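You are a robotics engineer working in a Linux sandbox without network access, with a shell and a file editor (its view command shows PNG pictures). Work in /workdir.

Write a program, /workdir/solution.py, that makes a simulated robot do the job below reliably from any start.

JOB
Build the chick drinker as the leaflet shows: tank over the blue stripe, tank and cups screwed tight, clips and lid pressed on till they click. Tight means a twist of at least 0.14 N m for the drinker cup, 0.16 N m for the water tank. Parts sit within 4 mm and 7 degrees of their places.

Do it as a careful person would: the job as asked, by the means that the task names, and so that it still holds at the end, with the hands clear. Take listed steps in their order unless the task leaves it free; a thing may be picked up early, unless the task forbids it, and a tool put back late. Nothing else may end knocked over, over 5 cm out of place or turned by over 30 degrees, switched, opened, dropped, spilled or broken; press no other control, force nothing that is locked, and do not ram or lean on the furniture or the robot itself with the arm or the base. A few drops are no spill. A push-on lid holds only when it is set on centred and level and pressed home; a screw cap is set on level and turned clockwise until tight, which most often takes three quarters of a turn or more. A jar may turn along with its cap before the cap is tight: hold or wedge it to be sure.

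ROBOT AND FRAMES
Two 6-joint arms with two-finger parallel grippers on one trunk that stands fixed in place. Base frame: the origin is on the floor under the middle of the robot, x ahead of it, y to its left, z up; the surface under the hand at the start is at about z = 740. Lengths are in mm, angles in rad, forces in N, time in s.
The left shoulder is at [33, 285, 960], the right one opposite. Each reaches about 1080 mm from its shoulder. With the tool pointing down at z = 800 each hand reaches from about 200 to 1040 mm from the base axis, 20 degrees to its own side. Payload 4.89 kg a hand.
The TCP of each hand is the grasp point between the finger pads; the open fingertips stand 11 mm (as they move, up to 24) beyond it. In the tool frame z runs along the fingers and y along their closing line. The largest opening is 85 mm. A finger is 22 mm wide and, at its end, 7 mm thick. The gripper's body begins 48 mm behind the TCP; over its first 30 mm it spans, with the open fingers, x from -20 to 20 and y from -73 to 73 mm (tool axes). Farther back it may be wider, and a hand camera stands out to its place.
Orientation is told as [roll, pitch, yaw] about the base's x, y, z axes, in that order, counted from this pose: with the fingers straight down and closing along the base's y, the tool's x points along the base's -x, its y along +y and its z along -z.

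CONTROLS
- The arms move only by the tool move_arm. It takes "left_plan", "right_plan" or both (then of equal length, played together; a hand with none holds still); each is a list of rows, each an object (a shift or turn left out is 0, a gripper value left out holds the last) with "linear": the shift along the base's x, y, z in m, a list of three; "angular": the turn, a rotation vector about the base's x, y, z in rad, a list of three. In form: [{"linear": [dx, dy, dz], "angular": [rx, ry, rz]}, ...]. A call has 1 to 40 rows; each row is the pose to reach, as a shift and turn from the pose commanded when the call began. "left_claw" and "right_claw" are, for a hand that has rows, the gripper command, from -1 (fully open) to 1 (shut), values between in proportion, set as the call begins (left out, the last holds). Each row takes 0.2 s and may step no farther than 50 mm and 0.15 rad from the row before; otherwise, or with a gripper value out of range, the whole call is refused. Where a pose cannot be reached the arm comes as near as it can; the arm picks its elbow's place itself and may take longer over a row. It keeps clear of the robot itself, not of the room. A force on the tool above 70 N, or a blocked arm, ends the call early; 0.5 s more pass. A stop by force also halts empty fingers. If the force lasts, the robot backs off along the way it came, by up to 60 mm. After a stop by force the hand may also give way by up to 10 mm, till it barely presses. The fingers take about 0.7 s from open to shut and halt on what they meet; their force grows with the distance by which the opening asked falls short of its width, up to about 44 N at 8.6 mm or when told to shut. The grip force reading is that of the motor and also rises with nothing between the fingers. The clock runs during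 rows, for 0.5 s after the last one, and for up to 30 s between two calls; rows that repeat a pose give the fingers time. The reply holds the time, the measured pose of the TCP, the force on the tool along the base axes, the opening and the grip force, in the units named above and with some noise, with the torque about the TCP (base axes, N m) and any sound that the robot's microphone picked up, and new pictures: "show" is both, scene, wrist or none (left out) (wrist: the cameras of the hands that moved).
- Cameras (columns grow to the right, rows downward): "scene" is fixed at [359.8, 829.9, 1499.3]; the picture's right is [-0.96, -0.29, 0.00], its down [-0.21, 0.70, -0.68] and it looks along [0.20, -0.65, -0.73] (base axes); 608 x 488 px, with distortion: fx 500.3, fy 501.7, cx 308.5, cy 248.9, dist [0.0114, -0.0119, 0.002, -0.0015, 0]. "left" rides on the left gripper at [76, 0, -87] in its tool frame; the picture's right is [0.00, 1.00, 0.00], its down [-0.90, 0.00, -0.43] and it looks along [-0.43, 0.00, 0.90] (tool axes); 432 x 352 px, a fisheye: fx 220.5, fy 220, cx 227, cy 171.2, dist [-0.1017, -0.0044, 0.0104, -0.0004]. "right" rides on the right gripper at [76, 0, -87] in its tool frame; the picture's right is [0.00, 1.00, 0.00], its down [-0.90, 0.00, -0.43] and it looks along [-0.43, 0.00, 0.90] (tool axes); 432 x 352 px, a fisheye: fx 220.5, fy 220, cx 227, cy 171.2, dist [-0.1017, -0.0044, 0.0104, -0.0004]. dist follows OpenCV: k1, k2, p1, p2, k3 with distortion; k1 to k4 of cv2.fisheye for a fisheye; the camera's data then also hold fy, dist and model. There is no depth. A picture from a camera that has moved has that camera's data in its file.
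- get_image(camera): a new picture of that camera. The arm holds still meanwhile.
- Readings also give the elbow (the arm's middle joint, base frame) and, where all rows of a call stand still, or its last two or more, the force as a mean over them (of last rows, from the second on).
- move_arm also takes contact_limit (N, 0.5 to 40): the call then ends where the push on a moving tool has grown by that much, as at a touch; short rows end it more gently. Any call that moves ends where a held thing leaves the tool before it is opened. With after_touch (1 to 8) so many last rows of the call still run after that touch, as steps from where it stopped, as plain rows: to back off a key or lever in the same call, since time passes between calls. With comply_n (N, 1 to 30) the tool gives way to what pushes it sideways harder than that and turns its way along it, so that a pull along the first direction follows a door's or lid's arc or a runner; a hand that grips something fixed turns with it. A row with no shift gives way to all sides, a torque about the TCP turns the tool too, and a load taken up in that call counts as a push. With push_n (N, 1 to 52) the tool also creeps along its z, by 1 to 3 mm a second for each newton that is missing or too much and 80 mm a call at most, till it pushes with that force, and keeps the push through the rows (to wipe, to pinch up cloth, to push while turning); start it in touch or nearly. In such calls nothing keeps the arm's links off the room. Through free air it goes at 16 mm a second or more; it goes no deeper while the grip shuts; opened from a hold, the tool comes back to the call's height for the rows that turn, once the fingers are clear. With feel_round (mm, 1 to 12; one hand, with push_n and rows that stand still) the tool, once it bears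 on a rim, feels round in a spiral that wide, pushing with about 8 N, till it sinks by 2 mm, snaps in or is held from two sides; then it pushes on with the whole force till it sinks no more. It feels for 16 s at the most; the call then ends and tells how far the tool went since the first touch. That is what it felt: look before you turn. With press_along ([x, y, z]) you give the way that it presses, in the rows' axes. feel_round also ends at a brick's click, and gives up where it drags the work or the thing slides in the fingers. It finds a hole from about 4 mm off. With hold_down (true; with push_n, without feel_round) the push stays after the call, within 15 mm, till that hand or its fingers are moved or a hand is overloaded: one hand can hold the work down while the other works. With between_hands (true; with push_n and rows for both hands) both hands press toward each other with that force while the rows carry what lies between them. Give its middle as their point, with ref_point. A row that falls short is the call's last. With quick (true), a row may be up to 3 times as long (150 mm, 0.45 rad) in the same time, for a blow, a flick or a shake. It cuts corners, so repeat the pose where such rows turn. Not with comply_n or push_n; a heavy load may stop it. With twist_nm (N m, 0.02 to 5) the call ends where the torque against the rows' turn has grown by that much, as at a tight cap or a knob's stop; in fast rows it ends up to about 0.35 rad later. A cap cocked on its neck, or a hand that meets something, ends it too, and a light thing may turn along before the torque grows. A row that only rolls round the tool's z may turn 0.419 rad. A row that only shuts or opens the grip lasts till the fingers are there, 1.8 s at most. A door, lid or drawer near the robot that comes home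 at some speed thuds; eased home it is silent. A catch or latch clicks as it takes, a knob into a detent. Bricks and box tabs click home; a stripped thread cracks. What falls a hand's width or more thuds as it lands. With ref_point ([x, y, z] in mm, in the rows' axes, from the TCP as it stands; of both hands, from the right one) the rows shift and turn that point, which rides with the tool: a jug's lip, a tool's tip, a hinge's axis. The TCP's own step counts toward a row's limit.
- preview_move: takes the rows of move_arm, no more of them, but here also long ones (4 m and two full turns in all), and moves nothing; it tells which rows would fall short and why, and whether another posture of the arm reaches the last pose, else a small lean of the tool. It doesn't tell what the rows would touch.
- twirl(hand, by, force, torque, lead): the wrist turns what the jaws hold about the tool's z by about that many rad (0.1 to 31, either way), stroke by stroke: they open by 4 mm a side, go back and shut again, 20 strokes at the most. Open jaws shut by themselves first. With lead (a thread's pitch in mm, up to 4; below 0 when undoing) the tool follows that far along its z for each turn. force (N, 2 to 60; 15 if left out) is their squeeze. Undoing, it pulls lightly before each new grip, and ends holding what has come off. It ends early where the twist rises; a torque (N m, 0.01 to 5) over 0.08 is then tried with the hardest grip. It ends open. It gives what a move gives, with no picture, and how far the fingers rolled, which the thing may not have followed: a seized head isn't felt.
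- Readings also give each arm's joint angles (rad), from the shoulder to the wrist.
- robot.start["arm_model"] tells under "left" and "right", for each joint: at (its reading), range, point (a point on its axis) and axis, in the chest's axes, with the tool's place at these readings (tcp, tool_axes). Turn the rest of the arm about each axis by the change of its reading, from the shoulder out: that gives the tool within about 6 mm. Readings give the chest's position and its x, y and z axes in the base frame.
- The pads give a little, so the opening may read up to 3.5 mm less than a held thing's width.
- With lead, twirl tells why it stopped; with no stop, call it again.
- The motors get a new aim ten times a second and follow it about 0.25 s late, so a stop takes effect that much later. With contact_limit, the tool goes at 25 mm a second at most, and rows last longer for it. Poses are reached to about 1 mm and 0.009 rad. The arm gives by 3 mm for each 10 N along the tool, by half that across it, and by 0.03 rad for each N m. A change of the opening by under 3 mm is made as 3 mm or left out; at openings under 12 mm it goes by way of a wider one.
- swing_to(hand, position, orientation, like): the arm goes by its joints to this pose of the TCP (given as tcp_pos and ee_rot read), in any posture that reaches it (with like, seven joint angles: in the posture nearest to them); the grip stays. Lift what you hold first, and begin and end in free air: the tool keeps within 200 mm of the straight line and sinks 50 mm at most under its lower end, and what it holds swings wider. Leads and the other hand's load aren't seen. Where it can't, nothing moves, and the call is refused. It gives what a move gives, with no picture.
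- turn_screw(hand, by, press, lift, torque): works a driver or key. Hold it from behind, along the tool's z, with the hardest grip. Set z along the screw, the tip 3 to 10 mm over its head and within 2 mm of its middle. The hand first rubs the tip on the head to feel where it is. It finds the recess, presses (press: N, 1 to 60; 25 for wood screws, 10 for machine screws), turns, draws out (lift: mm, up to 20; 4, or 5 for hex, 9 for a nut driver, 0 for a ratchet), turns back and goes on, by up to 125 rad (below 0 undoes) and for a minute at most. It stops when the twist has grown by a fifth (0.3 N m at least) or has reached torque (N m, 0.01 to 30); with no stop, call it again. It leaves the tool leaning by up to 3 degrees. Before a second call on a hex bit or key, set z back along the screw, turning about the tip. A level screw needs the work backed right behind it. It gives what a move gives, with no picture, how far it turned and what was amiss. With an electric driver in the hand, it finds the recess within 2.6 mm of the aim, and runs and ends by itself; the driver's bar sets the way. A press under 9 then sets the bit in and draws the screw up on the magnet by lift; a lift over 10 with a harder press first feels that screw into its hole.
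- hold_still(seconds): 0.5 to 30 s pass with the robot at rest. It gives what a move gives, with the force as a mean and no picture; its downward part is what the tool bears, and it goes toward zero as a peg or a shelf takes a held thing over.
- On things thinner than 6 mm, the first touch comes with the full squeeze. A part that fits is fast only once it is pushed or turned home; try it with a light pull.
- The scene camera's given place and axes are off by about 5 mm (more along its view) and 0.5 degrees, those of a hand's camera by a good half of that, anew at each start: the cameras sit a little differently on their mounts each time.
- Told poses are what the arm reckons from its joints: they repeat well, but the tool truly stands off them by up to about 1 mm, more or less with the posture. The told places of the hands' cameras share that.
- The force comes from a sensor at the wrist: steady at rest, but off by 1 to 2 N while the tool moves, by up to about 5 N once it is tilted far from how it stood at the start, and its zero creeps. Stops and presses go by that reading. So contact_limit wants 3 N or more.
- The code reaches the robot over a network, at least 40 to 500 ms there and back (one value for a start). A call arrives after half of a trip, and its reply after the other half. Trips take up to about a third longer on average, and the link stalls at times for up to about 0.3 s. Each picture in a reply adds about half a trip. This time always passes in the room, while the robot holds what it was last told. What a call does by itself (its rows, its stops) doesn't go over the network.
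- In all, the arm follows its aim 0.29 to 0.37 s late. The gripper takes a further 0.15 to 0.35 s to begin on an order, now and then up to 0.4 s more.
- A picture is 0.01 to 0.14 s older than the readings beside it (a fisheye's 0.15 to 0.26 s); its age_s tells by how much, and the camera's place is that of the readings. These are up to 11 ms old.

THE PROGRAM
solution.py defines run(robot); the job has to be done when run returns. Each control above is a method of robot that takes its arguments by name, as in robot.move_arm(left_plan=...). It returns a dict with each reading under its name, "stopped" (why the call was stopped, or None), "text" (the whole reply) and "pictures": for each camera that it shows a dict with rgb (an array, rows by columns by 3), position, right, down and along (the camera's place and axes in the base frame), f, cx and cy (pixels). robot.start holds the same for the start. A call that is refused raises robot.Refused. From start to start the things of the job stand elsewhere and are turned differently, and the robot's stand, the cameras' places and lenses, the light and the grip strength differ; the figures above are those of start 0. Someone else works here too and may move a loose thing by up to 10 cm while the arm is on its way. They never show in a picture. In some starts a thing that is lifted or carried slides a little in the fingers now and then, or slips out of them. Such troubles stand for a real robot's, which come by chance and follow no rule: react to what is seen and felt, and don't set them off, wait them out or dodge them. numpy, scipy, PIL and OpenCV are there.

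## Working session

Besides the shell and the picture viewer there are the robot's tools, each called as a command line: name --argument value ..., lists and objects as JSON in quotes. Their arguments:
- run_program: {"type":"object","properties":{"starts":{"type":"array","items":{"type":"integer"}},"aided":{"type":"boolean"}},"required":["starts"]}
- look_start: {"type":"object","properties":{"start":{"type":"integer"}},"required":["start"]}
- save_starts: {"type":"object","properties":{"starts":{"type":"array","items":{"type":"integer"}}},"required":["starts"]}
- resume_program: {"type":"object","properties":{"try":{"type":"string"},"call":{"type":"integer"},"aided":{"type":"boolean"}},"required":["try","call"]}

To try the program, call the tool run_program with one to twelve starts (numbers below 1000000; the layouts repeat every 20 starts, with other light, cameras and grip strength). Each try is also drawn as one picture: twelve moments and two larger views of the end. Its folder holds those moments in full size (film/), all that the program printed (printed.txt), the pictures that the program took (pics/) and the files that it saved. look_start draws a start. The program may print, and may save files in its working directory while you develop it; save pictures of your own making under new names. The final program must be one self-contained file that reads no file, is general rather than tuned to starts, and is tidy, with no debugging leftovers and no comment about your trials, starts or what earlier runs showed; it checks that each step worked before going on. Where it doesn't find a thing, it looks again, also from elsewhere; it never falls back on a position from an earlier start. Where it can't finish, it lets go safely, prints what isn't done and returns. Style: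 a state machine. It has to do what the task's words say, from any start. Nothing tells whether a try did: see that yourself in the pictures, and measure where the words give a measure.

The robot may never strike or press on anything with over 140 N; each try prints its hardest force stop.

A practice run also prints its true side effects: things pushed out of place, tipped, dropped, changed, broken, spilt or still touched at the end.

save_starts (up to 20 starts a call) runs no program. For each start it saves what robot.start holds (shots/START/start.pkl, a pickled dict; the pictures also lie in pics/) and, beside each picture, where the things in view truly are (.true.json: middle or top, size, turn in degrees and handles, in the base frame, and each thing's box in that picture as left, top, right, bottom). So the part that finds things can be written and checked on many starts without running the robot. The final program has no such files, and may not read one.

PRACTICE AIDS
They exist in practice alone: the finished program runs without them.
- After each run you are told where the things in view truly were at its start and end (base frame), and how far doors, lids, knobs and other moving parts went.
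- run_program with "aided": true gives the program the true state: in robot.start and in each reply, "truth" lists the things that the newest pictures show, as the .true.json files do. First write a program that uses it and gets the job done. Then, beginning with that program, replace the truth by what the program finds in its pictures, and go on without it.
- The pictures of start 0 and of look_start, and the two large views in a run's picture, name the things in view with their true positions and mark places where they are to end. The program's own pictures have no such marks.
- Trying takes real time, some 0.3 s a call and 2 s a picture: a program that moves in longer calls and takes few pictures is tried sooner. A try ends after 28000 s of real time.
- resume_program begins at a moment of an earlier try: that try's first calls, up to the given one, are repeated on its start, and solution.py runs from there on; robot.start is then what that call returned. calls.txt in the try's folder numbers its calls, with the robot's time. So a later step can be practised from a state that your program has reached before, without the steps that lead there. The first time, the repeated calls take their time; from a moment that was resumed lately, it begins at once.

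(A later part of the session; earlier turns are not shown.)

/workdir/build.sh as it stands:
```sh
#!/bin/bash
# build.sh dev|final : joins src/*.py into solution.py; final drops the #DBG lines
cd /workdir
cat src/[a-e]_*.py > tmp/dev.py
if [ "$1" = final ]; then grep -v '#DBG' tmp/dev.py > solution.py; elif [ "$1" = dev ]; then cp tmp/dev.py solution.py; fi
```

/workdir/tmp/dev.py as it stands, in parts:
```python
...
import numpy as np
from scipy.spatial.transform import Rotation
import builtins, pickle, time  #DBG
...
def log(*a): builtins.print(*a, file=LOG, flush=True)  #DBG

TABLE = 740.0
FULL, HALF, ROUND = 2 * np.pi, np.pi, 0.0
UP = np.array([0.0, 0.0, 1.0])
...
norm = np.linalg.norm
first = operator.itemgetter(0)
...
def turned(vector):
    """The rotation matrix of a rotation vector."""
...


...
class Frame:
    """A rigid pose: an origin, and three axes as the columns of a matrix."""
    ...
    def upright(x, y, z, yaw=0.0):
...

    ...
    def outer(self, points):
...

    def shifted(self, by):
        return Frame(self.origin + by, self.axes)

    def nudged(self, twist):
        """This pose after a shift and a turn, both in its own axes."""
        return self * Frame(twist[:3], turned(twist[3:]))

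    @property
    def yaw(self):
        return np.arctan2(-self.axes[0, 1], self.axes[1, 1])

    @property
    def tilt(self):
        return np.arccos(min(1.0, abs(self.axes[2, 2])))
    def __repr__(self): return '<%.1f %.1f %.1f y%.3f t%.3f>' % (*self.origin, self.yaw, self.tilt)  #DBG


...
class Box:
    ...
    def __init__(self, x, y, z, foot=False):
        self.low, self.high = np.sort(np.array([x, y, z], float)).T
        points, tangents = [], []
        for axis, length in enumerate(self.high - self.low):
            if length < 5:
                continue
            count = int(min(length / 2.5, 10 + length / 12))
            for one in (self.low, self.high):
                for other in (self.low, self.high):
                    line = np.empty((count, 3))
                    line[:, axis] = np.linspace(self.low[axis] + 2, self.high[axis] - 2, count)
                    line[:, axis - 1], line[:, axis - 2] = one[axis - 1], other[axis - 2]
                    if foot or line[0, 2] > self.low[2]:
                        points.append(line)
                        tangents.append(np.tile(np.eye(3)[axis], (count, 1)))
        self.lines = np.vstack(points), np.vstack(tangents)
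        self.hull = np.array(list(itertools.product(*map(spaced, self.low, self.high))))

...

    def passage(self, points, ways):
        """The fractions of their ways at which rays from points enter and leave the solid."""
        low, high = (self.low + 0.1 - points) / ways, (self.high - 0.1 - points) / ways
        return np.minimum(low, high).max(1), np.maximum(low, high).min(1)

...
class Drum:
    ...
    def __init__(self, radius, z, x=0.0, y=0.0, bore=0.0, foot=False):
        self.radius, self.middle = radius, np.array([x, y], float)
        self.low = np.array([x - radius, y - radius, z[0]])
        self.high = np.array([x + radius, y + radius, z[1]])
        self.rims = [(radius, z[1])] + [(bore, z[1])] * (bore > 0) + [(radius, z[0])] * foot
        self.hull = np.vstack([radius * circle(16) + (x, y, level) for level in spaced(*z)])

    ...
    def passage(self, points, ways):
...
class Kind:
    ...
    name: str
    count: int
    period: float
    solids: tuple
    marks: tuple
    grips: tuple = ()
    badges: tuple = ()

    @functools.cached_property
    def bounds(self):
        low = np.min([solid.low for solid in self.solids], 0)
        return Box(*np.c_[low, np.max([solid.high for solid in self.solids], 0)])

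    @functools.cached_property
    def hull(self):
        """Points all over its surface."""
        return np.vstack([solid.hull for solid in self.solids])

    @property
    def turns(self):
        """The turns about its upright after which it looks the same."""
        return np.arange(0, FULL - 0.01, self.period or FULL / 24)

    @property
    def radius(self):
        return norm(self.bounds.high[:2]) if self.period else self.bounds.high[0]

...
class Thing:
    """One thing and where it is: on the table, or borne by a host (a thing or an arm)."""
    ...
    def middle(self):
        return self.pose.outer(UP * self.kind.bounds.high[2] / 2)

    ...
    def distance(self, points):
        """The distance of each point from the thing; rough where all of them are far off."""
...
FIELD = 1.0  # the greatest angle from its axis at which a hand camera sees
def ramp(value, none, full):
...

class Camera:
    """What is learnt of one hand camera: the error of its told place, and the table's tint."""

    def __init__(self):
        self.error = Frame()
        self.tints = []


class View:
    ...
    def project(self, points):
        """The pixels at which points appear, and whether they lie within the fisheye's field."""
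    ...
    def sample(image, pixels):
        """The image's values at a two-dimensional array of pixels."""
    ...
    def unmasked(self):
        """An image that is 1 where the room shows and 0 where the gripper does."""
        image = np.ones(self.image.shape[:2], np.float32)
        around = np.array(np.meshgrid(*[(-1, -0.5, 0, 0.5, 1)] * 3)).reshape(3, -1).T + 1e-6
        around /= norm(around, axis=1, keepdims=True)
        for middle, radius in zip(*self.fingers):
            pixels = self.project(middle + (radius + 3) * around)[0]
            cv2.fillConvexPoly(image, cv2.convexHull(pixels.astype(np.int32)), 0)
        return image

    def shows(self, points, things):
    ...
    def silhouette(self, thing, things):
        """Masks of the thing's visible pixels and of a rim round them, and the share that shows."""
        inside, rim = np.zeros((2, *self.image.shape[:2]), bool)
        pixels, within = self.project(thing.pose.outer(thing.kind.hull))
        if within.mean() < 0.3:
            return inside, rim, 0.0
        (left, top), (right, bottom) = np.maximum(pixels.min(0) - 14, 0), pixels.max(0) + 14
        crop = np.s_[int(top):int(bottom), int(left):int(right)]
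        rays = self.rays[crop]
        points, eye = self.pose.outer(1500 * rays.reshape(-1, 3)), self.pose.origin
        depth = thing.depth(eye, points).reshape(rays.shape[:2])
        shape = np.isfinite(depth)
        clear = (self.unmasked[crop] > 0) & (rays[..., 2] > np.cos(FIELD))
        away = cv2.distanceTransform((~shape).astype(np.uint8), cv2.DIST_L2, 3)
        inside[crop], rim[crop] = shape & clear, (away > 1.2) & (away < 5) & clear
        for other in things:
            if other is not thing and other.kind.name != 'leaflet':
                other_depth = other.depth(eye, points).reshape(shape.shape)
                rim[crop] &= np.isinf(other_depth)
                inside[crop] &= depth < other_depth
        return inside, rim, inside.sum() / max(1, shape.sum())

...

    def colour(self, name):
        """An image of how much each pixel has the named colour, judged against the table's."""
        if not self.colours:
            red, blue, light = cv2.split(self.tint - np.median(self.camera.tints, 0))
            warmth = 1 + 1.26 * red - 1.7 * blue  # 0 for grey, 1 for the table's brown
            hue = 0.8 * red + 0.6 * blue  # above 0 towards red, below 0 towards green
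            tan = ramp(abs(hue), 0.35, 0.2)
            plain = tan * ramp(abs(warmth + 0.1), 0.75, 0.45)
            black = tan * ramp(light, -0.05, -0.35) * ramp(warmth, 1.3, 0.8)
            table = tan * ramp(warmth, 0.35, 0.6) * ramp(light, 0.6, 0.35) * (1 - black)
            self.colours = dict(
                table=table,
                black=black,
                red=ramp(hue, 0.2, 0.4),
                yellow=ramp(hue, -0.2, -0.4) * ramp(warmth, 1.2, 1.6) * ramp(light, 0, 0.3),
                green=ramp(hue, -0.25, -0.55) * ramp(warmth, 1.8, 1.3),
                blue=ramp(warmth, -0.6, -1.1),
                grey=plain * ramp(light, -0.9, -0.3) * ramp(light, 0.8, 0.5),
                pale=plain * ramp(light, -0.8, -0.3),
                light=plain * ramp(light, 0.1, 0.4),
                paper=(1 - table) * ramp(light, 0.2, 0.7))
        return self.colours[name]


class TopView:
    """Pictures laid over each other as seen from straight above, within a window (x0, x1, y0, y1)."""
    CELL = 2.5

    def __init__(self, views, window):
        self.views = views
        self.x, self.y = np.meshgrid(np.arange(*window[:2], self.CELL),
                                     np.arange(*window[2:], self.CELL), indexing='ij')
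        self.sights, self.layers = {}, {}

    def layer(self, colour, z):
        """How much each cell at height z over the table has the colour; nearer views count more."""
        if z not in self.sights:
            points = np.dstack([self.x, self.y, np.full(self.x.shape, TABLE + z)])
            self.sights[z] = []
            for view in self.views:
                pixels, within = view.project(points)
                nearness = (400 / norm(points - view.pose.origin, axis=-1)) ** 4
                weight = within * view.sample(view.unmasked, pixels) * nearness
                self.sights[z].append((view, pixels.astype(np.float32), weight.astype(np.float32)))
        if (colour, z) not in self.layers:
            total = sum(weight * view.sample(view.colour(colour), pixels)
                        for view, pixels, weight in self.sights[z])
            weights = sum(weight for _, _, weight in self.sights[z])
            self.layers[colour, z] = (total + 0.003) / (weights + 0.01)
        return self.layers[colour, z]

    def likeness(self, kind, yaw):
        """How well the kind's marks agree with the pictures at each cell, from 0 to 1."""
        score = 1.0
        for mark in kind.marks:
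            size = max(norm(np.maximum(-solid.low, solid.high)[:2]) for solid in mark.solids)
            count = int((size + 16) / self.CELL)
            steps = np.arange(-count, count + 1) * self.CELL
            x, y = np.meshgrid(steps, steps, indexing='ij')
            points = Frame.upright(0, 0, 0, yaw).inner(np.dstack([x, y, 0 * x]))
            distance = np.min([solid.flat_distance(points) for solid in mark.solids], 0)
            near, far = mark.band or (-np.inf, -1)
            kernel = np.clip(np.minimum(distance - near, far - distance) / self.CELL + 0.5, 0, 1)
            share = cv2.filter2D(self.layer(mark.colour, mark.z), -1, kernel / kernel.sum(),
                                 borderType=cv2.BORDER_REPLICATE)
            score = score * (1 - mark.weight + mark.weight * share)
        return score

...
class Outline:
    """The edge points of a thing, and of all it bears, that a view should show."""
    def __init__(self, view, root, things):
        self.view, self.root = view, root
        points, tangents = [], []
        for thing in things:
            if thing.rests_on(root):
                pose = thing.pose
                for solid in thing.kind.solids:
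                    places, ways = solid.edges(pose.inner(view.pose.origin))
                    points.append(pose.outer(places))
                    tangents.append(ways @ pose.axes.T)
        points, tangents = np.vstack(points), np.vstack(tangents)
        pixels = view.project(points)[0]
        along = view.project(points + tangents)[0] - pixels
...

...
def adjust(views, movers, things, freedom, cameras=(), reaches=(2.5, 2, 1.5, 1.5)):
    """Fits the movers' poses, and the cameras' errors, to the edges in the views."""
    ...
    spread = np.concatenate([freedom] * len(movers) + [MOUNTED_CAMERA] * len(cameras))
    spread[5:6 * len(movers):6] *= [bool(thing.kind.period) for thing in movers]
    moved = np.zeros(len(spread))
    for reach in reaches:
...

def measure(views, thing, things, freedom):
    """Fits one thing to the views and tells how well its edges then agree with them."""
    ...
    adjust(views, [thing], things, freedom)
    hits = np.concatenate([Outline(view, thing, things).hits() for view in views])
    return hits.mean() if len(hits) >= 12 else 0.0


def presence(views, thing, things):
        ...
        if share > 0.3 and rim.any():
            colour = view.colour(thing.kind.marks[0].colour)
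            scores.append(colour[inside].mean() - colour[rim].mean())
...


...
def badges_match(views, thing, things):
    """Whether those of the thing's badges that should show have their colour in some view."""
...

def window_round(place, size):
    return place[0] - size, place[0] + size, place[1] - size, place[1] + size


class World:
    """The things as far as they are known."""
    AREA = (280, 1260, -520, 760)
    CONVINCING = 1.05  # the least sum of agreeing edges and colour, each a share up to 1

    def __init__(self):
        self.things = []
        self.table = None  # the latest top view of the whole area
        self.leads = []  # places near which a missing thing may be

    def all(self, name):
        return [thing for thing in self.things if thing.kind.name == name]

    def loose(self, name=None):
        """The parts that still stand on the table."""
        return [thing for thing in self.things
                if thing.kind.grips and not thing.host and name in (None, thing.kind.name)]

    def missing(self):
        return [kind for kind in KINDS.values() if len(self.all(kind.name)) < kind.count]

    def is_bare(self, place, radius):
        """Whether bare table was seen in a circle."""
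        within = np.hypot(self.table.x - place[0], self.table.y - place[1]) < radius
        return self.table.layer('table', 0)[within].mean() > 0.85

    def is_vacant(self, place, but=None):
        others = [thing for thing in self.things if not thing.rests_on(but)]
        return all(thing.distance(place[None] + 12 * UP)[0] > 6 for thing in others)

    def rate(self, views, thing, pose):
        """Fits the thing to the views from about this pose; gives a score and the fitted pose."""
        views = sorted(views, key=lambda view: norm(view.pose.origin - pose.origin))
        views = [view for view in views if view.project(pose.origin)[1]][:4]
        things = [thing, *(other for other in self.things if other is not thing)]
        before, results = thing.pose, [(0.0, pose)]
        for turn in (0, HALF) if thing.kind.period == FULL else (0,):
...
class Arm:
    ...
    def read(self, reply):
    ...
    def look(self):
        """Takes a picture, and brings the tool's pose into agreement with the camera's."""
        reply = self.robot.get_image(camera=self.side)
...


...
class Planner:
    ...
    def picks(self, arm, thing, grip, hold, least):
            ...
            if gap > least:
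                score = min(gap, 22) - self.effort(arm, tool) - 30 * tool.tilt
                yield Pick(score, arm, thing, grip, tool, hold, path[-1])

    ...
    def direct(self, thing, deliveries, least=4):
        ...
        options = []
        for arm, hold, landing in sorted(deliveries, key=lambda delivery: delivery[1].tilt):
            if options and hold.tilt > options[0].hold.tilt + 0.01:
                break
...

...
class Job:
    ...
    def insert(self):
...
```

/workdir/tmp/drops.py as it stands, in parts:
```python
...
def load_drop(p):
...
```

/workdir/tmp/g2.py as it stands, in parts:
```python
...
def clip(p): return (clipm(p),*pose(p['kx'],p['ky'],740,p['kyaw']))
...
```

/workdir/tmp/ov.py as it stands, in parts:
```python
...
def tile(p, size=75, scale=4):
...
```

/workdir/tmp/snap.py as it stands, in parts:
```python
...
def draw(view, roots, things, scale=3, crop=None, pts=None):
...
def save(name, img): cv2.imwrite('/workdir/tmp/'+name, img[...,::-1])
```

View /workdir/tmp/c.png

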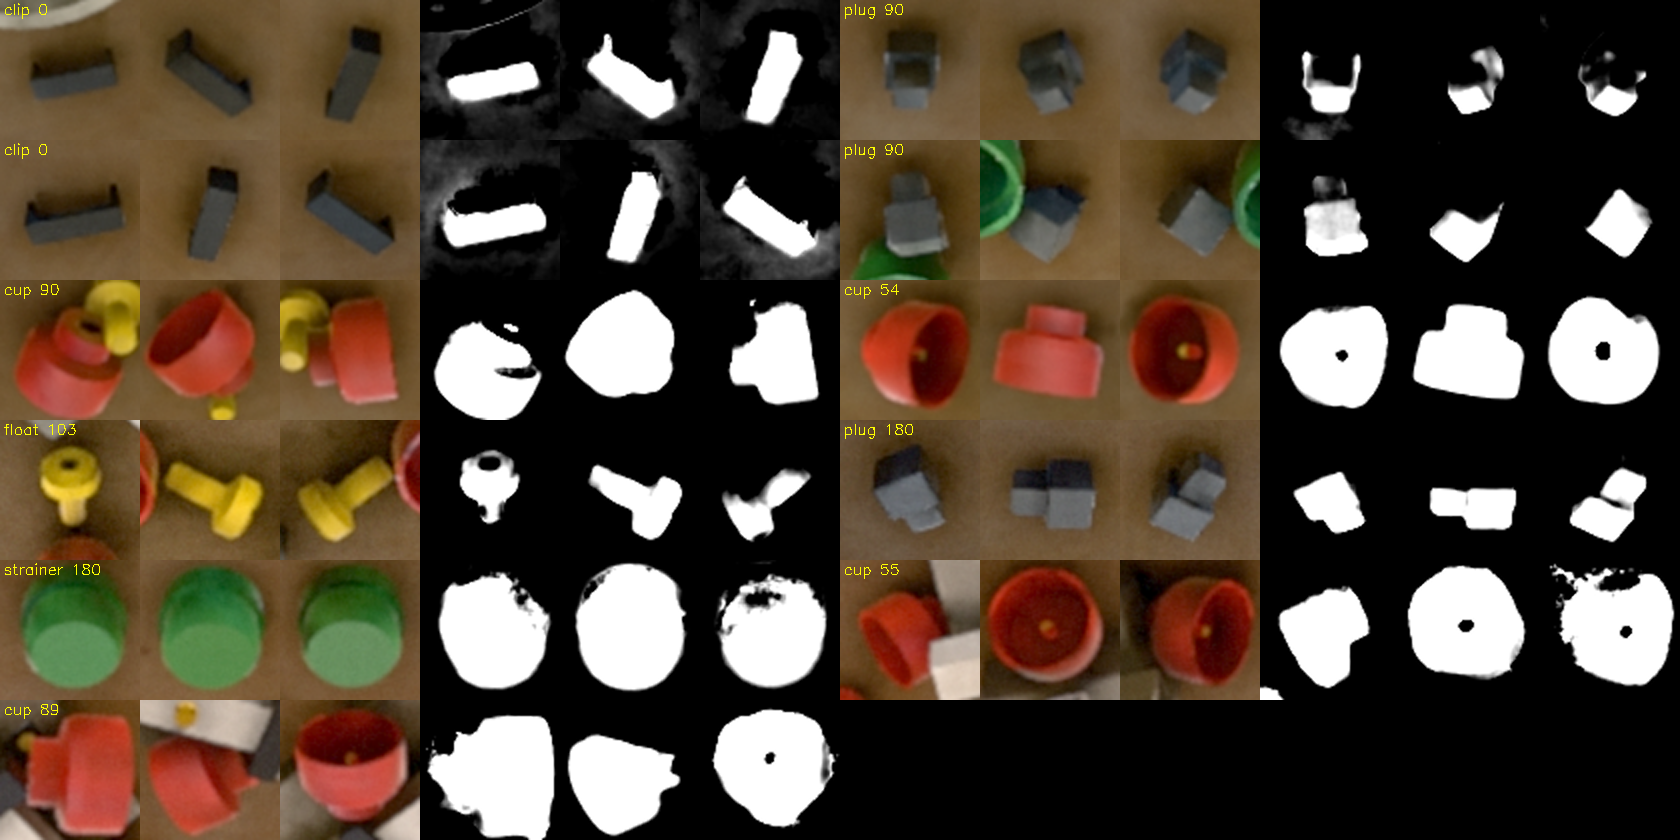

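```bash
cd /workdir && python3 - <<'EOF'
def sub(path, old, new):
    s = open(path).read()
    assert s.count(old) == 1, (path, old, s.count(old))
    open(path, 'w').write(s.replace(old, new))
def between(path, start, end, new):
    s = open(path).read()
    assert s.count(start) == 1, (start, s.count(start))
    i = s.index(start); j = s.index(end, i + 1)
    open(path, 'w').write(s[:i] + new + s[j:])
A, B, C, D = ['src/%s.py' % n for n in ('a_geometry', 'b_vision', 'c_arm', 'd_job')]

# tilt / lean
sub(A, """        return np.arccos(min(1.0, abs(self.axes[2, 2])))
""", """        \"\"\"How far a thing in this pose is off upright.\"\"\"
        return np.arccos(np.clip(self.axes[2, 2], -1, 1))

    @property
    def lean(self):
        \"\"\"How far a tool in this pose is off pointing down.\"\"\"
        return HALF - self.tilt
""")
sub(A, "self.yaw, self.tilt)  #DBG", "self.yaw, self.tilt if self.tilt < 1.7 else -self.lean)  #DBG")
for path in (C, D):
    s = open(path).read()
    s = s.replace('tool.tilt', 'tool.lean').replace('hold.tilt', 'hold.lean').replace('delivery[1].tilt', 'delivery[1].lean')
    open(path, 'w').write(s)

# edges of toppled things
between(A, "        points, tangents = [], []\n        for axis, length in enumerate(self.high - self.low):", "    def passage(self, points, ways):\n        \"\"\"The fr", '''        self.foot = foot
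        points, tangents = [], []
        for axis, length in enumerate(self.high - self.low):
            count = int(min(length / 2.5, 10 + length / 12)) * (length >= 5)
            for one, other in itertools.product((self.low, self.high), repeat=2):
                line = np.empty((count, 3))
                line[:, axis] = np.linspace(self.low[axis] + 2, self.high[axis] - 2, count)
                line[:, axis - 1], line[:, axis - 2] = one[axis - 1], other[axis - 2]
                points.append(line)
                tangents.append(np.tile(np.eye(3)[axis], (count, 1)))
        self.lines = np.vstack(points), np.vstack(tangents)
        self.hull = np.array(list(itertools.product(*map(spaced, self.low, self.high))))

    def edges(self, eye):
        """Points on the edges that an eye may see, and the edges' directions there."""
        return self.lines

''')
sub(A, """        self.rims = [(radius, z[1])] + [(bore, z[1])] * (bore > 0) + [(radius, z[0])] * foot
""", """        self.foot = foot
        self.rims = [(radius, z[0]), (radius, z[1])] + [(bore, z[1])] * (bore > 0)
""")
sub(B, """                    points.append(pose.outer(places))
                    tangents.append(ways @ pose.axes.T)
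""", """                    clear = (places[:, 2] > solid.low[2]) | solid.foot | (pose.tilt > 0.4)
                    points.append(pose.outer(places[clear]))
                    tangents.append(ways[clear] @ pose.axes.T)
""")
sub(A, """    @property
    def turns(self):
""", """    @functools.cached_property
    def middle(self):
        return (self.bounds.low + self.bounds.high) / 2

    @property
    def colour(self):
        return self.marks[0].colour

    @property
    def turns(self):
""")
sub(A, "return self.pose.outer(UP * self.kind.bounds.high[2] / 2)", "return self.pose.outer(self.kind.middle)")
s = open(B).read().replace('thing.kind.marks[0].colour', 'thing.kind.colour'); open(B, 'w').write(s)

# memory: colours on demand, no cache of sights
between(B, "    def colour(self, name):", "class TopView:", '''    def colour(self, name):
        """An image of how much each pixel has the named colour, judged against the table's."""
        if name not in self.colours:
            red, blue, light = cv2.split(self.tint - np.median(self.camera.tints, 0))
            warmth = 1 + 1.26 * red - 1.7 * blue  # 0 for grey, 1 for the table's brown
            hue = 0.8 * red + 0.6 * blue  # above 0 towards red, below 0 towards green
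            tan = ramp(abs(hue), 0.35, 0.2)
            plain = tan * ramp(abs(warmth + 0.1), 0.75, 0.45)
            black = tan * ramp(light, -0.05, -0.35) * ramp(warmth, 1.3, 0.8)
            table = tan * ramp(warmth, 0.35, 0.6) * ramp(light, 0.6, 0.35) * (1 - black)
            self.colours[name] = dict(
                table=table,
                black=black,
                red=ramp(hue, 0.2, 0.4),
                yellow=ramp(hue, -0.2, -0.4) * ramp(warmth, 1.2, 1.6) * ramp(light, 0, 0.3),
                green=ramp(hue, -0.25, -0.55) * ramp(warmth, 1.8, 1.3),
                blue=ramp(warmth, -0.6, -1.1),
                grey=plain * ramp(light, -0.9, -0.3) * ramp(light, 0.8, 0.5),
                dull=tan * ramp(warmth, 0.75, 0.45) * ramp(light, 0.8, 0.5),
                pale=plain * ramp(light, -0.8, -0.3),
                light=plain * ramp(light, 0.1, 0.4),
                paper=(1 - table) * ramp(light, 0.2, 0.7))[name].astype(np.float32)
        return self.colours[name]

    def evidence(self, colour, things):
        """An image of how far each pixel speaks for (1) or against (-1) a stray thing's colour."""
        faces, count = np.zeros(self.image.shape[:2], np.uint8), 0
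        solids = [(thing, solid) for thing in things for solid in thing.kind.solids]
        for thing, solid in sorted(solids, key=lambda pair: pair[0].pose.outer(pair[1].high)[2]):
            for points in (solid.hull, solid.hull[solid.hull[:, 2] == solid.high[2]]):
                pixels, within = self.project(thing.pose.outer(points))
                if within.any():
                    count += 1
                    paint(faces, pixels, 255 if thing.kind.name == 'leaflet' else count)
        image = self.colour(colour)
        alike = np.bincount(faces.flat, image.flat, 256) > 0.3 * np.bincount(faces.flat, None, 256)
        alike[0], alike[255] = False, True
        mute = cv2.dilate(alike[faces].astype(np.uint8), np.ones((5, 5))) > 0
        image = np.maximum(2 * image - 1, np.where(faces, -0.3, -1))
        return (image * self.unmasked * ~mute).astype(np.float32)


''')
between(B, "        self.sights, self.layers = {}, {}", "    def likeness(", '''        self.layers = {}

    def blend(self, images, z, prior):
        """One image a view, as a mean for each cell at height z; nearer views count more."""
        points = np.dstack([self.x, self.y, np.full(self.x.shape, TABLE + z)]).astype(np.float32)
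        total, weights = 0.01 * prior, 0.01
        for view, image in zip(self.views, images):
            pixels, within = view.project(points)
            nearness = (400 / norm(points - view.pose.origin, axis=-1)) ** 4
            weight = within * view.sample(view.unmasked, pixels) * nearness
            total, weights = total + weight * view.sample(image, pixels), weights + weight
        return (total / weights).astype(np.float32)

    def layer(self, colour, z):
        """How much each cell at height z over the table has the colour."""
        if (colour, z) not in self.layers:
            self.layers[colour, z] = self.blend([view.colour(colour) for view in self.views], z, 0.3)
        return self.layers[colour, z]

''')
sub(B, """class Camera:
""", """def paint(image, pixels, value):
    \"\"\"Fills the convex hull of the pixels.\"\"\"
    cv2.fillConvexPoly(image, cv2.convexHull((16 * pixels).astype(np.int32)), value, shift=4)


class Camera:
""")
sub(B, """            pixels = self.project(middle + (radius + 3) * around)[0]
            cv2.fillConvexPoly(image, cv2.convexHull(pixels.astype(np.int32)), 0)
        return image
""", """            paint(image, self.project(middle + (radius + 3) * around)[0], 0)
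        return image * (self.rays()[..., 2] > np.cos(FIELD))
""")
sub(B, """    @functools.cached_property
    def rays(self):
        \"\"\"The way that each pixel looks, in the camera's axes.\"\"\"
        row, column = np.indices(self.image.shape[:2])
""", """    def rays(self, crop=np.s_[:, :]):
        \"\"\"The way that each pixel of a crop looks, in the camera's axes.\"\"\"
        row, column = (index[crop] for index in np.indices(self.image.shape[:2]))
""")
sub(B, "rays = self.rays[crop]", "rays = self.rays(crop)")
sub(B, "clear = (self.unmasked[crop] > 0) & (rays[..., 2] > np.cos(FIELD))", "clear = self.unmasked[crop] > 0")
sub(B, """def window_round(place, size):
    return place[0] - size, place[0] + size, place[1] - size, place[1] + size
""", '''def window_round(place, size):
    return place[0] - size, place[0] + size, place[1] - size, place[1] + size


class Stray:
    """A part that may lie anywhere and any way up, sought where its colour shows unexplained."""
    SHADED = dict(black='dull', grey='dull', light='pale')  # colours that take in all its sides
    POSTURES = [turned(np.array(eighths) * FULL / 8) for eighths in (
        (0, 0, 0), (0, 1, 0), (0, 2, 0), (0, 3, 0), (0, 4, 0), (0, -2, 0), (2, 0, 0), (-2, 0, 0))]

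    def __init__(self, kind, views, things):
        self.kind, self.views, self.things = kind, views, things
        colour = self.SHADED.get(kind.colour, kind.colour)
        self.images = [view.evidence(colour, things) for view in views]
        self.random = np.random.default_rng(0)

    def places(self, window):
        """Scores and places at which its middle may be, the likeliest first."""
        top, levels = TopView(self.views, window), np.arange(10, 140, 12)
        scores = np.array([cv2.GaussianBlur(top.blend(self.images, z, -1), (0, 0), 2) - z / 700
                           for z in levels])
        while scores.max() > 0.1:
            level, *cell = np.unravel_index(scores.argmax(), scores.shape)
            blobs = cv2.connectedComponents((scores[level] > 0).astype(np.uint8))[1]
            blob = blobs == blobs[tuple(cell)]
            yield scores.max(), np.array([top.x[blob].mean(), top.y[blob].mean(), TABLE + levels[level]])
            scores[:, cv2.dilate(blob.astype(np.uint8), np.ones((15, 15))) > 0] = 0

    def overlaps(self, poses):
        """For each pose, the evidence within the part's silhouettes and their area."""
        points = np.array([pose.outer(self.kind.hull) for pose in poses])
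        ends = np.cumsum([len(solid.hull) for solid in self.kind.solids])[:-1]
        results = np.zeros((len(poses), 2))
        for view, image in zip(self.views, self.images):
            pixels = view.project(points)[0]
            corner = np.clip(pixels.min((0, 1)), 0, np.subtract(image.shape[::-1], 2)).astype(int)
            right, bottom = np.maximum(pixels.max((0, 1)).astype(int), corner) + 2
            crop = image[corner[1]:bottom, corner[0]:right]
            for result, hull in zip(results, pixels - corner):
                mask = np.zeros(crop.shape, np.uint8)
                for solid in np.split(hull, ends):
                    paint(mask, solid, 1)
                covered = crop[mask > 0]
                result += covered.sum(), np.count_nonzero(covered)
        return results

    def posed(self, middle, axes):
        """The pose with this middle and these axes, lifted out of the table."""
        pose = Frame(middle, axes) * Frame(-self.kind.middle)
        return pose.shifted(UP * max(0, TABLE - pose.outer(self.kind.hull)[:, 2].min()))

    def climb(self, pose):
        """The best pose nearby, by random steps that get shorter."""
        size = norm(self.kind.bounds.high - self.kind.middle)
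        for scale in np.geomspace(1, 0.12, 14):
            steps = self.random.normal(0, scale, (24, 2, 3)) * (self.random.random((24, 2, 3)) < 0.5)
            poses = [pose] + [self.posed(pose.outer(self.kind.middle + shift * (2 + self.kind.bounds.high / 8)),
                                         pose.axes @ turned(turn * min(0.3, 12 / size)))
                              for shift, turn in steps]
            pose = poses[self.overlaps(poses)[:, 0].argmax()]
        return pose

    def fit(self, place):
        """A score as that of World.rate, and the part as it lies near this place."""
        starts = []
        for posture in self.POSTURES[:None if self.kind.period else 5]:
            for yaws in np.arange(0, FULL, FULL / 48).reshape(2, -1):
                poses = [self.posed(place, turned(UP * yaw) @ posture) for yaw in yaws]
                starts.append(max(zip(self.overlaps(poses)[:, 0], poses), key=first))
        poses = [self.climb(pose) for _, pose in sorted(starts, key=first)[-10:]]
        parts, edges = [Thing(self.kind, pose) for pose in poses], []
        for part in parts:
            things = [part, *self.things]
            adjust(self.views, [part], things, TUMBLED)
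            edges.append(agreement(self.views, part, things) * badges_match(self.views, part, things))
        evidence, area = self.overlaps([part.pose for part in parts]).T
        best = np.argmax(edges + 2 * evidence / area.mean().clip(1))
        log('      fits', ' | '.join('%d %.2f %.2f' % (np.degrees(p.pose.tilt), e, v / area.mean().clip(1)) for p, e, v in zip(parts, edges, evidence)))  #DBG
        return edges[best] + evidence[best] / max(area[best], 300), parts[best]
''')
sub(B, """HELD = """, """TUMBLED = np.array([2, 2, 2, 0.1, 0.1, 0.1])
HELD = """)
sub(B, """    hits = np.concatenate([Outline(view, thing, things).hits() for view in views])
    return hits.mean() if len(hits) >= 12 else 0.0
""", """    return agreement(views, thing, things)
""")
sub(B, """def measure(views, thing""", """def agreement(views, thing, things):
    \"\"\"The share of the thing's edges that the views show in their places.\"\"\"
    hits = np.concatenate([Outline(view, thing, things).hits() for view in views])
    return hits.mean() if len(hits) >= 12 else 0.0


def measure(views, thing""")
s = open(D).read().replace('agreement', 'share'); open(D, 'w').write(s)
EOF
./build.sh; cat > tmp/t_stray.py <<'EOF'
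from drops import *
import dev, time
dev.log = print if len(sys.argv) > 2 else lambda *a: 0
rows = []
for p in sorted(glob.glob('/workdir/runs/' + sys.argv[1])):
    wide, close, things, kind, g, lead = load_drop(p)
    c = np.array(g['centre'])
    t0 = time.time()
    pl = list(itertools.islice(Stray(kind, wide, things).places(window_round(lead, 350)), 6))
    rank = [i for i, (s, q) in enumerate(pl) if norm((q - c)[:2]) < 35]
    st = Stray(kind, close, things)
    near = min(st.places(window_round(c + (10, -10, 0), 50 + kind.radius)), key=lambda q: norm(q[1] - c) - 100 * q[0], default=None)
    if near is None: print(p[14:], 'NO PLACE'); continue
    score, part = st.fit(near[1])
    print(p[18:-4], 'wide', ['%.2f' % s for s, q in pl], rank, pl[rank[0]][1] - c if rank else '', 'close', near[1] - c, 'fit %.2f' % score, part.middle - c, 'tilt %d/%d' % (np.degrees(part.pose.tilt), g['tilt']), '%.1fs' % (time.time() - t0))
    row = []
    for v in close:
        v.lens['rgb'] = (255*(v.lens['rgb']/255)**0.7).astype(np.uint8)
        c0 = v.project(c)[0].astype(int); x0 = int(np.clip(c0[0]-35, 0, 432-70)); y0 = int(np.clip(c0[1]-35, 0, 352-70))
        row.append(draw(v, [part], [part] + things, 2, (x0, y0, x0+70, y0+70)))
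    rows.append(np.hstack(row))
while len(rows) % 4: rows.append(0*rows[0])
save('c.png', np.vstack([np.hstack(rows[i:i+4]) for i in range(0, len(rows), 4)]))
EOF
python3 tmp/t_stray.py '019*/drop*.pkl'
```

```text
start12/drop00_clip wide ['0.97', '0.90', '0.87', '0.84', '0.81', '0.81'] []  close [-1.18  0.53 13.  ] fit 0.98 [-0.08 -1.25  1.31] tilt 3/0 0.9s
start12/drop01_plug wide ['0.94', '0.91', '0.80', '0.80', '0.75', '0.64'] [0] [-6.04 -5.3  -8.  ] close [-0.6   1.87 16.  ] fit 0.94 [ 0.35 -0.43  2.34] tilt 90/90 0.8s
start12/drop02_strainer wide ['0.98'] [0] [  3.44  -3.81 -10.  ] close [ -1.09   0.33 -10.  ] fit 1.64 [ 1.4  -0.66  0.89] tilt 0/0 1.0s
start12/drop04_clip wide ['0.97', '0.87', '0.87', '0.83', '0.83', '0.82'] []  close [-0.23 -0.4  13.  ] fit 1.00 [0.67 0.54 1.48] tilt 2/0 0.8s
start12/drop05_float wide ['0.96'] [0] [  1.17  -1.86 -11.  ] close [  0.94   0.04 -11.  ] fit 1.44 [ 1.36 -0.35 -0.23] tilt 0/0 0.9s
start12/drop06_plug wide ['0.96', '0.80', '0.75', '0.60', '0.42', '0.27'] [0] [-6.17 -4.04 -8.  ] close [-1.9   0.13  4.  ] fit 1.20 [ 1.14 -0.39  1.63] tilt 90/90 1.0s
start12/drop12_cup wide ['0.66', '0.31'] [0] [ 4.98  4.7  -3.  ] close [-5.95  0.16  9.  ] fit 1.27 [-0.08 -0.87  1.42] tilt 90/90 1.1s
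start4/drop01_cup wide ['0.98'] [0] [  3.32  -2.21 -12.  ] close [  3.06  -1.22 -12.  ] fit 1.30 [-0.95  0.66 -0.83] tilt 54/54 1.1s
start4/drop02_float wide ['0.88'] [0] [ 3.29  4.26 -1.  ] close [ 5.   7.3 11. ] fit 1.10 [-0.28 -0.9   0.55] tilt 106/103 0.9s
start4/drop04_lid wide ['0.98', '0.87', '0.84', '0.75', '0.72', '0.69'] [0] [-1.21 -0.42 -4.  ] close [-1.02  1.16 -4.  ] fit 1.71 [-1.05  0.91  0.53] tilt 0/0 1.1s
start7/drop00_plug wide ['0.93', '0.86', '0.76', '0.75', '0.75', '0.53'] [0, 1] [-6.89  3.32 -2.  ] close [ 0.74  2.02 10.  ] fit 1.11 [ 0.27 -0.5   0.86] tilt 6/180 1.0s
start7/drop02_float wide ['0.96'] [0] [  0.96  -0.58 -11.  ] close [  0.82  -0.73 -11.  ] fit 1.38 [ 0.68 -0.26 -0.72] tilt 0/0 1.0s
start7/drop04_lid wide ['0.97', '0.81'] [0] [ 1.11  0.03 -4.  ] close [ 0.26 -0.18 -4.  ] fit 1.71 [ 0.21 -0.24  1.31] tilt 0/0 1.0s
start7/drop05_strainer wide ['0.98'] [0] [ -1.15  -1.75 -10.  ] close [ -1.94   0.82 -10.  ] fit 1.23 [ 0.18  0.19 -1.55] tilt 173/180 1.0s
start7/drop06_float wide ['0.97', '0.90'] [0] [  0.54  -1.09 -11.  ] close [  0.36  -0.95 -11.  ] fit 1.40 [ 0.48 -0.39 -0.68] tilt 0/0 0.9s
start7/drop07_cup wide ['0.96'] [0] [  2.    -7.19 -12.  ] close [ -0.61  -0.02 -12.  ] fit 1.39 [ 0.99 -1.09  0.62] tilt 54/55 1.1s
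start7/drop08_cup wide ['0.98', '0.90', '0.53'] [0, 2] [ 21.21 -10.01 -54.  ] close [-15.86 -31.71 -54.  ] fit 1.09 [ 2.84 -6.43 -9.03] tilt 19/89 1.1s
start7/drop09_float wide ['0.96', '0.95', '0.92'] [1] [ -1.    -1.09 -11.  ] close [  0.38   0.04 -11.  ] fit 1.36 [ 0.32 -0.22 -0.72] tilt 1/0 0.9s
start7/drop10_cup wide ['0.97', '0.95', '0.95', '0.89', '0.85', '0.83'] [2] [ 3.3  -2.95 -9.  ] close [-1.42 -1.05 -9.  ] fit 1.39 [-0.32 -0.42  1.1 ] tilt 2/0 1.0s
```

View /workdir/tmp/c.png

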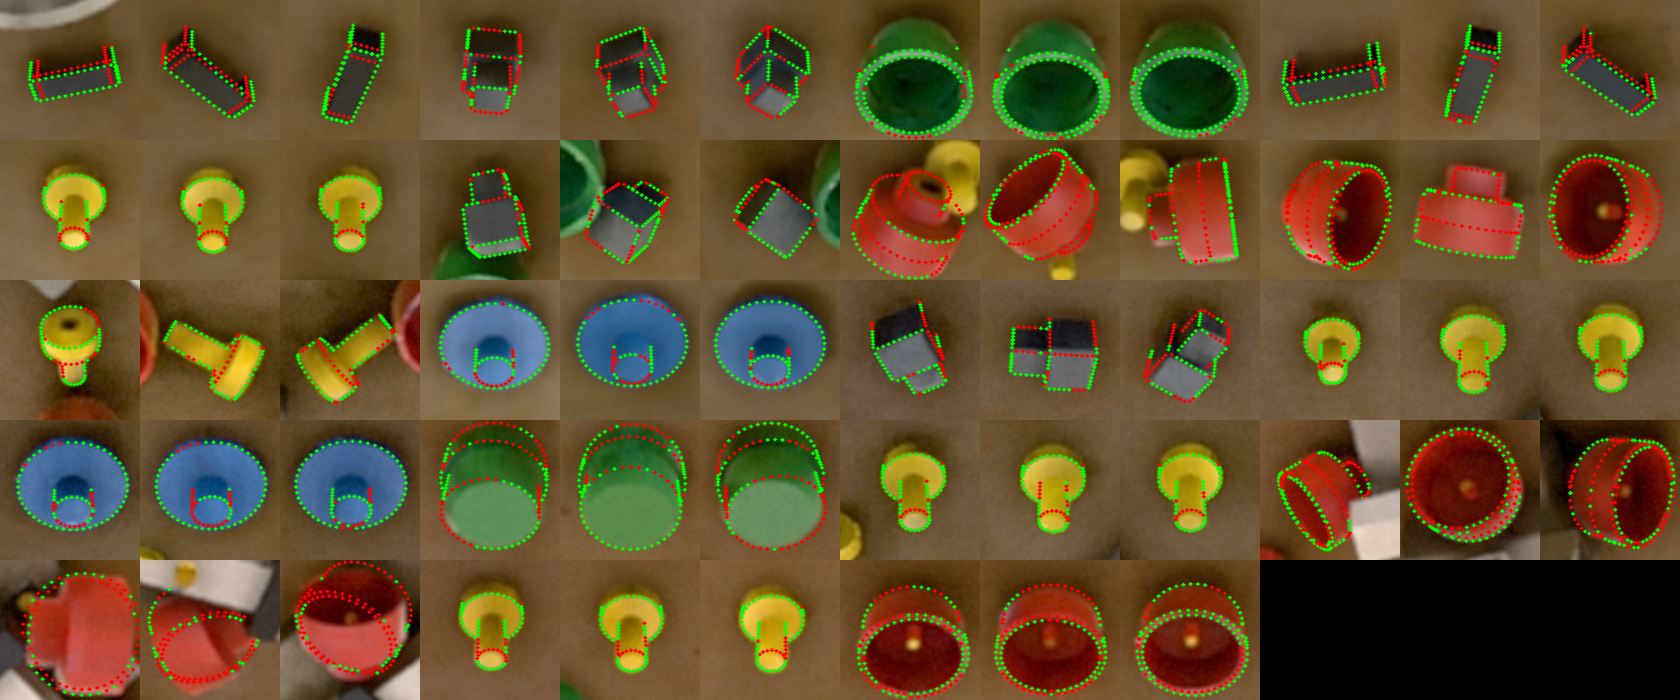

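```bash
cd /workdir && cat > tmp/ed.py <<'EOF'
def sub(path, old, new):
    s = open(path).read()
    assert s.count(old) == 1, (path, old, s.count(old))
    open(path, 'w').write(s.replace(old, new))
def between(path, start, end, new):
    s = open(path).read()
    assert s.count(start) == 1, (start, s.count(start))
    i = s.index(start); j = s.index(end, i + 1)
    open(path, 'w').write(s[:i] + new + s[j:])
A, B, C, D = ['/workdir/src/%s.py' % n for n in ('a_geometry', 'b_vision', 'c_arm', 'd_job')]
EOF
python3 - <<'EOF'
import sys; sys.path.insert(0, '/workdir/tmp')
from ed import *
between(B, "    def places(self, window):", "    def overlaps(", '''    def places(self, lead, size):
        """The places within size of the lead where its middle may be, the likeliest first."""
        top, levels = TopView(self.views, window_round(lead, size)), np.arange(8, 150, 10)
        scores = np.array([cv2.GaussianBlur(top.blend(self.images, z, -1), (0, 0), 1.6) for z in levels])
        cells = np.array([np.dstack([top.x, top.y, np.full(top.x.shape, TABLE + z)]) for z in levels])
        ground = cv2.GaussianBlur(top.layer('table', 0), (0, 0), 4 + self.kind.bounds.high[0] / 4) > 0.35
        for stand in (thing for thing in self.things if thing.kind.name == 'stand'):
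            ground |= stand.distance(cells[0]) < 40
        scores *= ground
        for thing in self.things if scores.max() > 0 else ():
            scores[scores > 0] *= thing.distance(cells[scores > 0]) > 0
        blobs, found = ndimage.label(scores > 0.2)[0], []
        for label, box in enumerate(ndimage.find_objects(blobs), 1):
            blob = scores[box] * (blobs[box] == label)
            core = cells[box][blob > 0.8 * blob.max()]
            bulk = min(1, np.count_nonzero(blob) / 60)
            found.append((bulk * blob.max() - norm(core.mean(0) - lead) / 900, core.mean(0)))
        log('      places', sorted(found, key=first, reverse=True)[:5])  #DBG
        return [place for _, place in sorted(found, key=first, reverse=True)]

''')
sub(A, "from scipy.spatial.transform", "from scipy import ndimage\nfrom scipy.spatial.transform")
EOF
./build.sh; python3 - <<'EOF'
s = open('/workdir/tmp/t_stray.py').read()
s = s.replace("pl = list(itertools.islice(Stray(kind, wide, things).places(window_round(lead, 350)), 6))", "pl = Stray(kind, wide, things).places(lead, 350)")
s = s.replace("for i, (s, q) in enumerate(pl)", "for i, q in enumerate(pl)")
s = s.replace("near = min(st.places(window_round(c + (10, -10, 0), 50 + kind.radius)), key=lambda q: norm(q[1] - c) - 100 * q[0], default=None)", "near = next(iter(st.places(c + (10, -10, 0), 50 + kind.radius)), None)")
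s = s.replace("near[1]", "near").replace("['%.2f' % s for s, q in pl]", "len(pl)").replace("pl[rank[0]][1] - c", "pl[rank[0]] - c")
open('/workdir/tmp/t_stray.py', 'w').write(s)
EOF
python3 tmp/t_stray.py '019*/drop*.pkl'
```

```text
start12/drop00_clip wide 75 [1] [1.17 0.6  7.37] close [-0.31  1.69  9.  ] fit 0.99 [-0.07 -1.26  1.3 ] tilt 3/0 1.3s
start12/drop01_plug wide 97 [0, 20, 26, 38, 42, 43, 49, 55] [15.29 15.77 40.45] close [0.35 3.47 8.54] fit 0.96 [ 0.42 -0.5   2.44] tilt 89/90 1.1s
start12/drop02_strainer wide 1 [0] [ 0.75  0.76 26.46] close [-0.84  1.05 11.47] fit 1.63 [ 1.43 -0.73  0.89] tilt 0/0 1.2s
start12/drop04_clip wide 26 [1] [-1.45  0.15 17.26] close [-0.85 -0.71  9.  ] fit 1.01 [0.62 0.44 1.43] tilt 2/0 1.2s
start12/drop05_float wide 1 [0] [-1.37 -2.48  0.62] close [ 0.95 -0.19 -5.48] fit 1.45 [ 1.36 -0.35 -0.24] tilt 0/0 1.1s
start12/drop06_plug wide 47 [0] [ 2.37 -0.53 17.58] close [-2.46 -0.57  8.51] fit 1.20 [ 1.12 -0.39  1.59] tilt 57/90 1.0s
start12/drop12_cup wide 2 [0, 1] [6.87 9.58 5.34] close [-8.51  8.02  6.49] fit 0.84 [-6.26 -4.26 -2.66] tilt 27/90 1.2s
start4/drop01_cup wide 1 [0] [-2.21  0.52 19.78] close [ 1.48 -0.45  2.76] fit 1.31 [-0.97  0.63 -0.85] tilt 55/54 1.3s
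start4/drop02_float wide 1 [0] [ 3.38  6.66 12.29] close [ 6.64  8.71 10.1 ] fit 1.10 [-0.32 -0.91  0.56] tilt 106/103 1.1s
start4/drop04_lid wide 4 [0] [ 0.02  2.74 21.84] close [-1.02  0.87 -0.53] fit 1.70 [-1.02  0.87  0.55] tilt 0/0 1.2s
start7/drop00_plug wide 26 [0] [27.18 -9.25 44.82] close [0.71 2.48 5.83] fit 1.08 [ 0.38 -0.55  1.26] tilt 82/180 1.0s
start7/drop02_float wide 1 [0] [-0.94 -0.35  4.8 ] close [-0.31 -1.14 -7.09] fit 1.39 [ 0.69 -0.25 -0.71] tilt 0/0 1.1s
start7/drop04_lid wide 1 [0] [16.76  5.95 23.31] close [ 0.36 -0.3  -0.05] fit 1.72 [ 0.2  -0.25  1.3 ] tilt 0/0 1.2s
start7/drop05_strainer wide 1 [0] [ 5.31  3.18 21.73] close [-1.77  1.31  4.53] fit 1.23 [ 0.22  0.14 -1.44] tilt 173/180 1.2s
start7/drop06_float wide 2 [0] [ 1.86 -1.73  4.54] close [ 0.77 -0.88 -7.18] fit 1.41 [ 0.49 -0.39 -0.69] tilt 0/0 1.1s
start7/drop07_cup wide 1 [0] [-2.43 -8.27 20.84] close [ 13.62 -13.26  16.19] fit 1.15 [-0.59 -6.3   8.28] tilt 168/55 1.3s
start7/drop08_cup wide 2 [0] [ 8.45 -5.9  -2.73] close [ 8.96 -3.29  5.17] fit 1.16 [10.42 -3.68  2.13] tilt 107/89 1.4s
start7/drop09_float wide 3 [0] [-1.    0.87  5.05] close [ 0.91  0.91 -5.17] fit 1.37 [ 0.33 -0.18 -0.7 ] tilt 1/0 1.1s
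start7/drop10_cup wide 3 [0] [-0.44 -1.7  23.85] close [-1.68 -0.94 11.37] fit 1.40 [-0.29 -0.81  0.76] tilt 1/0 1.3s
```

```bash
cd /workdir && python3 - <<'EOF'
import sys; sys.path.insert(0, '/workdir/tmp')
from ed import *
between(B, "    def climb(self, pose):", "class World:", '''    def climb(self, pose):
        """The best pose nearby, by random steps that get shorter."""
        reach = self.kind.bounds.high - self.kind.middle
        sizes = np.array([3 + reach / 6, np.minimum(0.3, 12 / norm(reach * (1 - np.eye(3)), axis=1))])
        for scale in np.geomspace(1, 0.1, 18):
            steps = self.random.normal(0, scale * sizes, (24, 2, 3))
            steps *= self.random.random(steps.shape) < 0.5
            poses = [self.posed(pose.outer(self.kind.middle + shift), pose.axes @ turned(turn))
                     for shift, turn in (0 * sizes, *steps)]
            overlap, pose = self.best(poses)
        return overlap, pose

    def best(self, poses):
        return max(zip(self.overlaps(poses)[:, 0], poses), key=first)

    def fit(self, place):
        """A score as that of World.rate, and the part as it lies near this place."""
        found = []
        for _ in range(3):
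            starts = [self.best([self.posed(place, turned(UP * yaw) @ posture) for yaw in yaws])
                      for posture in self.POSTURES[:None if self.kind.period else 5]
                      for yaws in np.arange(0, FULL, FULL / 48).reshape(2, -1)]
            found += [self.climb(pose) for _, pose in sorted(starts, key=first)[-10:]]
            place = max(found, key=first)[1].outer(self.kind.middle)
        parts, edges = [Thing(self.kind, pose) for _, pose in sorted(found, key=first)[-20:]], []
        for part in parts:
            things = [part, *self.things]
            adjust(self.views, [part], things, TUMBLED, reaches=(4, 3, 2, 1.5, 1.5))
            edges.append(agreement(self.views, part, things) * badges_match(self.views, part, things))
        evidence, area = self.overlaps([part.pose for part in parts]).T
        best = np.argmax(edges + 1.5 * evidence / area.mean().clip(1))
        log('      fits', ' | '.join('%d %.2f %.2f' % (np.degrees(p.pose.tilt), e, v / area.mean().clip(1)) for p, e, v in zip(parts, edges, evidence)))  #DBG
        return edges[best] + evidence[best] / max(area[best], 300), parts[best]


''')
sub(B, """    spread[5:6 * len(movers):6] *= [bool(thing.kind.period) for thing in movers]
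""", """    spread[5:6 * len(movers):6] *= [bool(thing.kind.period) for thing in movers]
""")
EOF
./build.sh; python3 tmp/t_stray.py '019*/drop*.pkl' | sed -E 's/wide.*close//'; cat > tmp/t_hue.py <<'EOF'
from drops import *
ims = []
for p in sorted(glob.glob('/workdir/runs/019*/drop*cup.pkl')):
    wide, close, things, kind, g, lead = load_drop(p)
    row = []
    for v in close:
        red, blue, light = cv2.split(v.tint - np.median(v.camera.tints, 0))
        hue = 0.8 * red + 0.6 * blue
        row.append(crop(v, cv2.applyColorMap(np.clip(hue * 255 / 1.2, 0, 255).astype(np.uint8), cv2.COLORMAP_JET)[..., ::-1], g['centre'], 100, 1)[0])
    ims.append(np.vstack(row))
save('c1.png', np.hstack(ims))
EOF
python3 tmp/t_hue.py
```

```text
start12/drop00_clip  [-0.31  1.69  9.  ] fit 0.99 [-0.05 -1.25  1.28] tilt 3/0 2.6s
start12/drop01_plug  [0.35 3.47 8.54] fit 0.98 [ 0.39 -0.53  2.93] tilt 91/90 2.4s
start12/drop02_strainer  [-0.84  1.05 11.47] fit 1.63 [ 1.5  -0.7   0.91] tilt 0/0 2.8s
start12/drop04_clip  [-0.85 -0.71  9.  ] fit 1.01 [0.81 0.31 1.5 ] tilt 0/0 2.6s
start12/drop05_float  [ 0.95 -0.19 -5.48] fit 1.45 [ 1.36 -0.36 -0.25] tilt 0/0 2.6s
start12/drop06_plug  [-2.46 -0.57  8.51] fit 1.22 [ 1.12 -0.45  1.6 ] tilt 57/90 2.4s
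start12/drop12_cup  [-8.51  8.02  6.49] fit 0.90 [-2.95  0.37  8.5 ] tilt 128/90 3.0s
start4/drop01_cup  [ 1.48 -0.45  2.76] fit 1.33 [-0.94  0.7  -0.89] tilt 55/54 3.2s
start4/drop02_float  [ 6.64  8.71 10.1 ] fit 1.13 [-0.23 -0.91  0.53] tilt 106/103 2.7s
start4/drop04_lid  [-1.02  0.87 -0.53] fit 1.71 [-1.06  0.9   0.51] tilt 0/0 3.0s
start7/drop00_plug  [0.71 2.48 5.83] fit 1.14 [ 0.09 -0.34  0.67] tilt 1/180 2.3s
start7/drop02_float  [-0.31 -1.14 -7.09] fit 1.38 [ 0.68 -0.25 -0.7 ] tilt 0/0 2.5s
start7/drop04_lid  [ 0.36 -0.3  -0.05] fit 1.70 [ 0.21 -0.22  1.32] tilt 0/0 2.9s
start7/drop05_strainer  [-1.77  1.31  4.53] fit 1.23 [ 0.21  0.2  -1.63] tilt 173/180 2.8s
start7/drop06_float  [ 0.77 -0.88 -7.18] fit 1.41 [ 0.49 -0.4  -0.68] tilt 0/0 2.5s
start7/drop07_cup  [ 13.62 -13.26  16.19] fit 1.39 [ 1.05 -1.11  0.71] tilt 54/55 3.2s
start7/drop08_cup  [ 8.96 -3.29  5.17] fit 1.13 [ 6.29 -6.14 -5.24] tilt 22/89 3.4s
start7/drop09_float  [ 0.91  0.91 -5.17] fit 1.37 [ 0.32 -0.19 -0.68] tilt 1/0 2.5s
start7/drop10_cup  [-1.68 -0.94 11.37] fit 1.40 [-0.6  -0.89  0.97] tilt 2/0 3.1s
```

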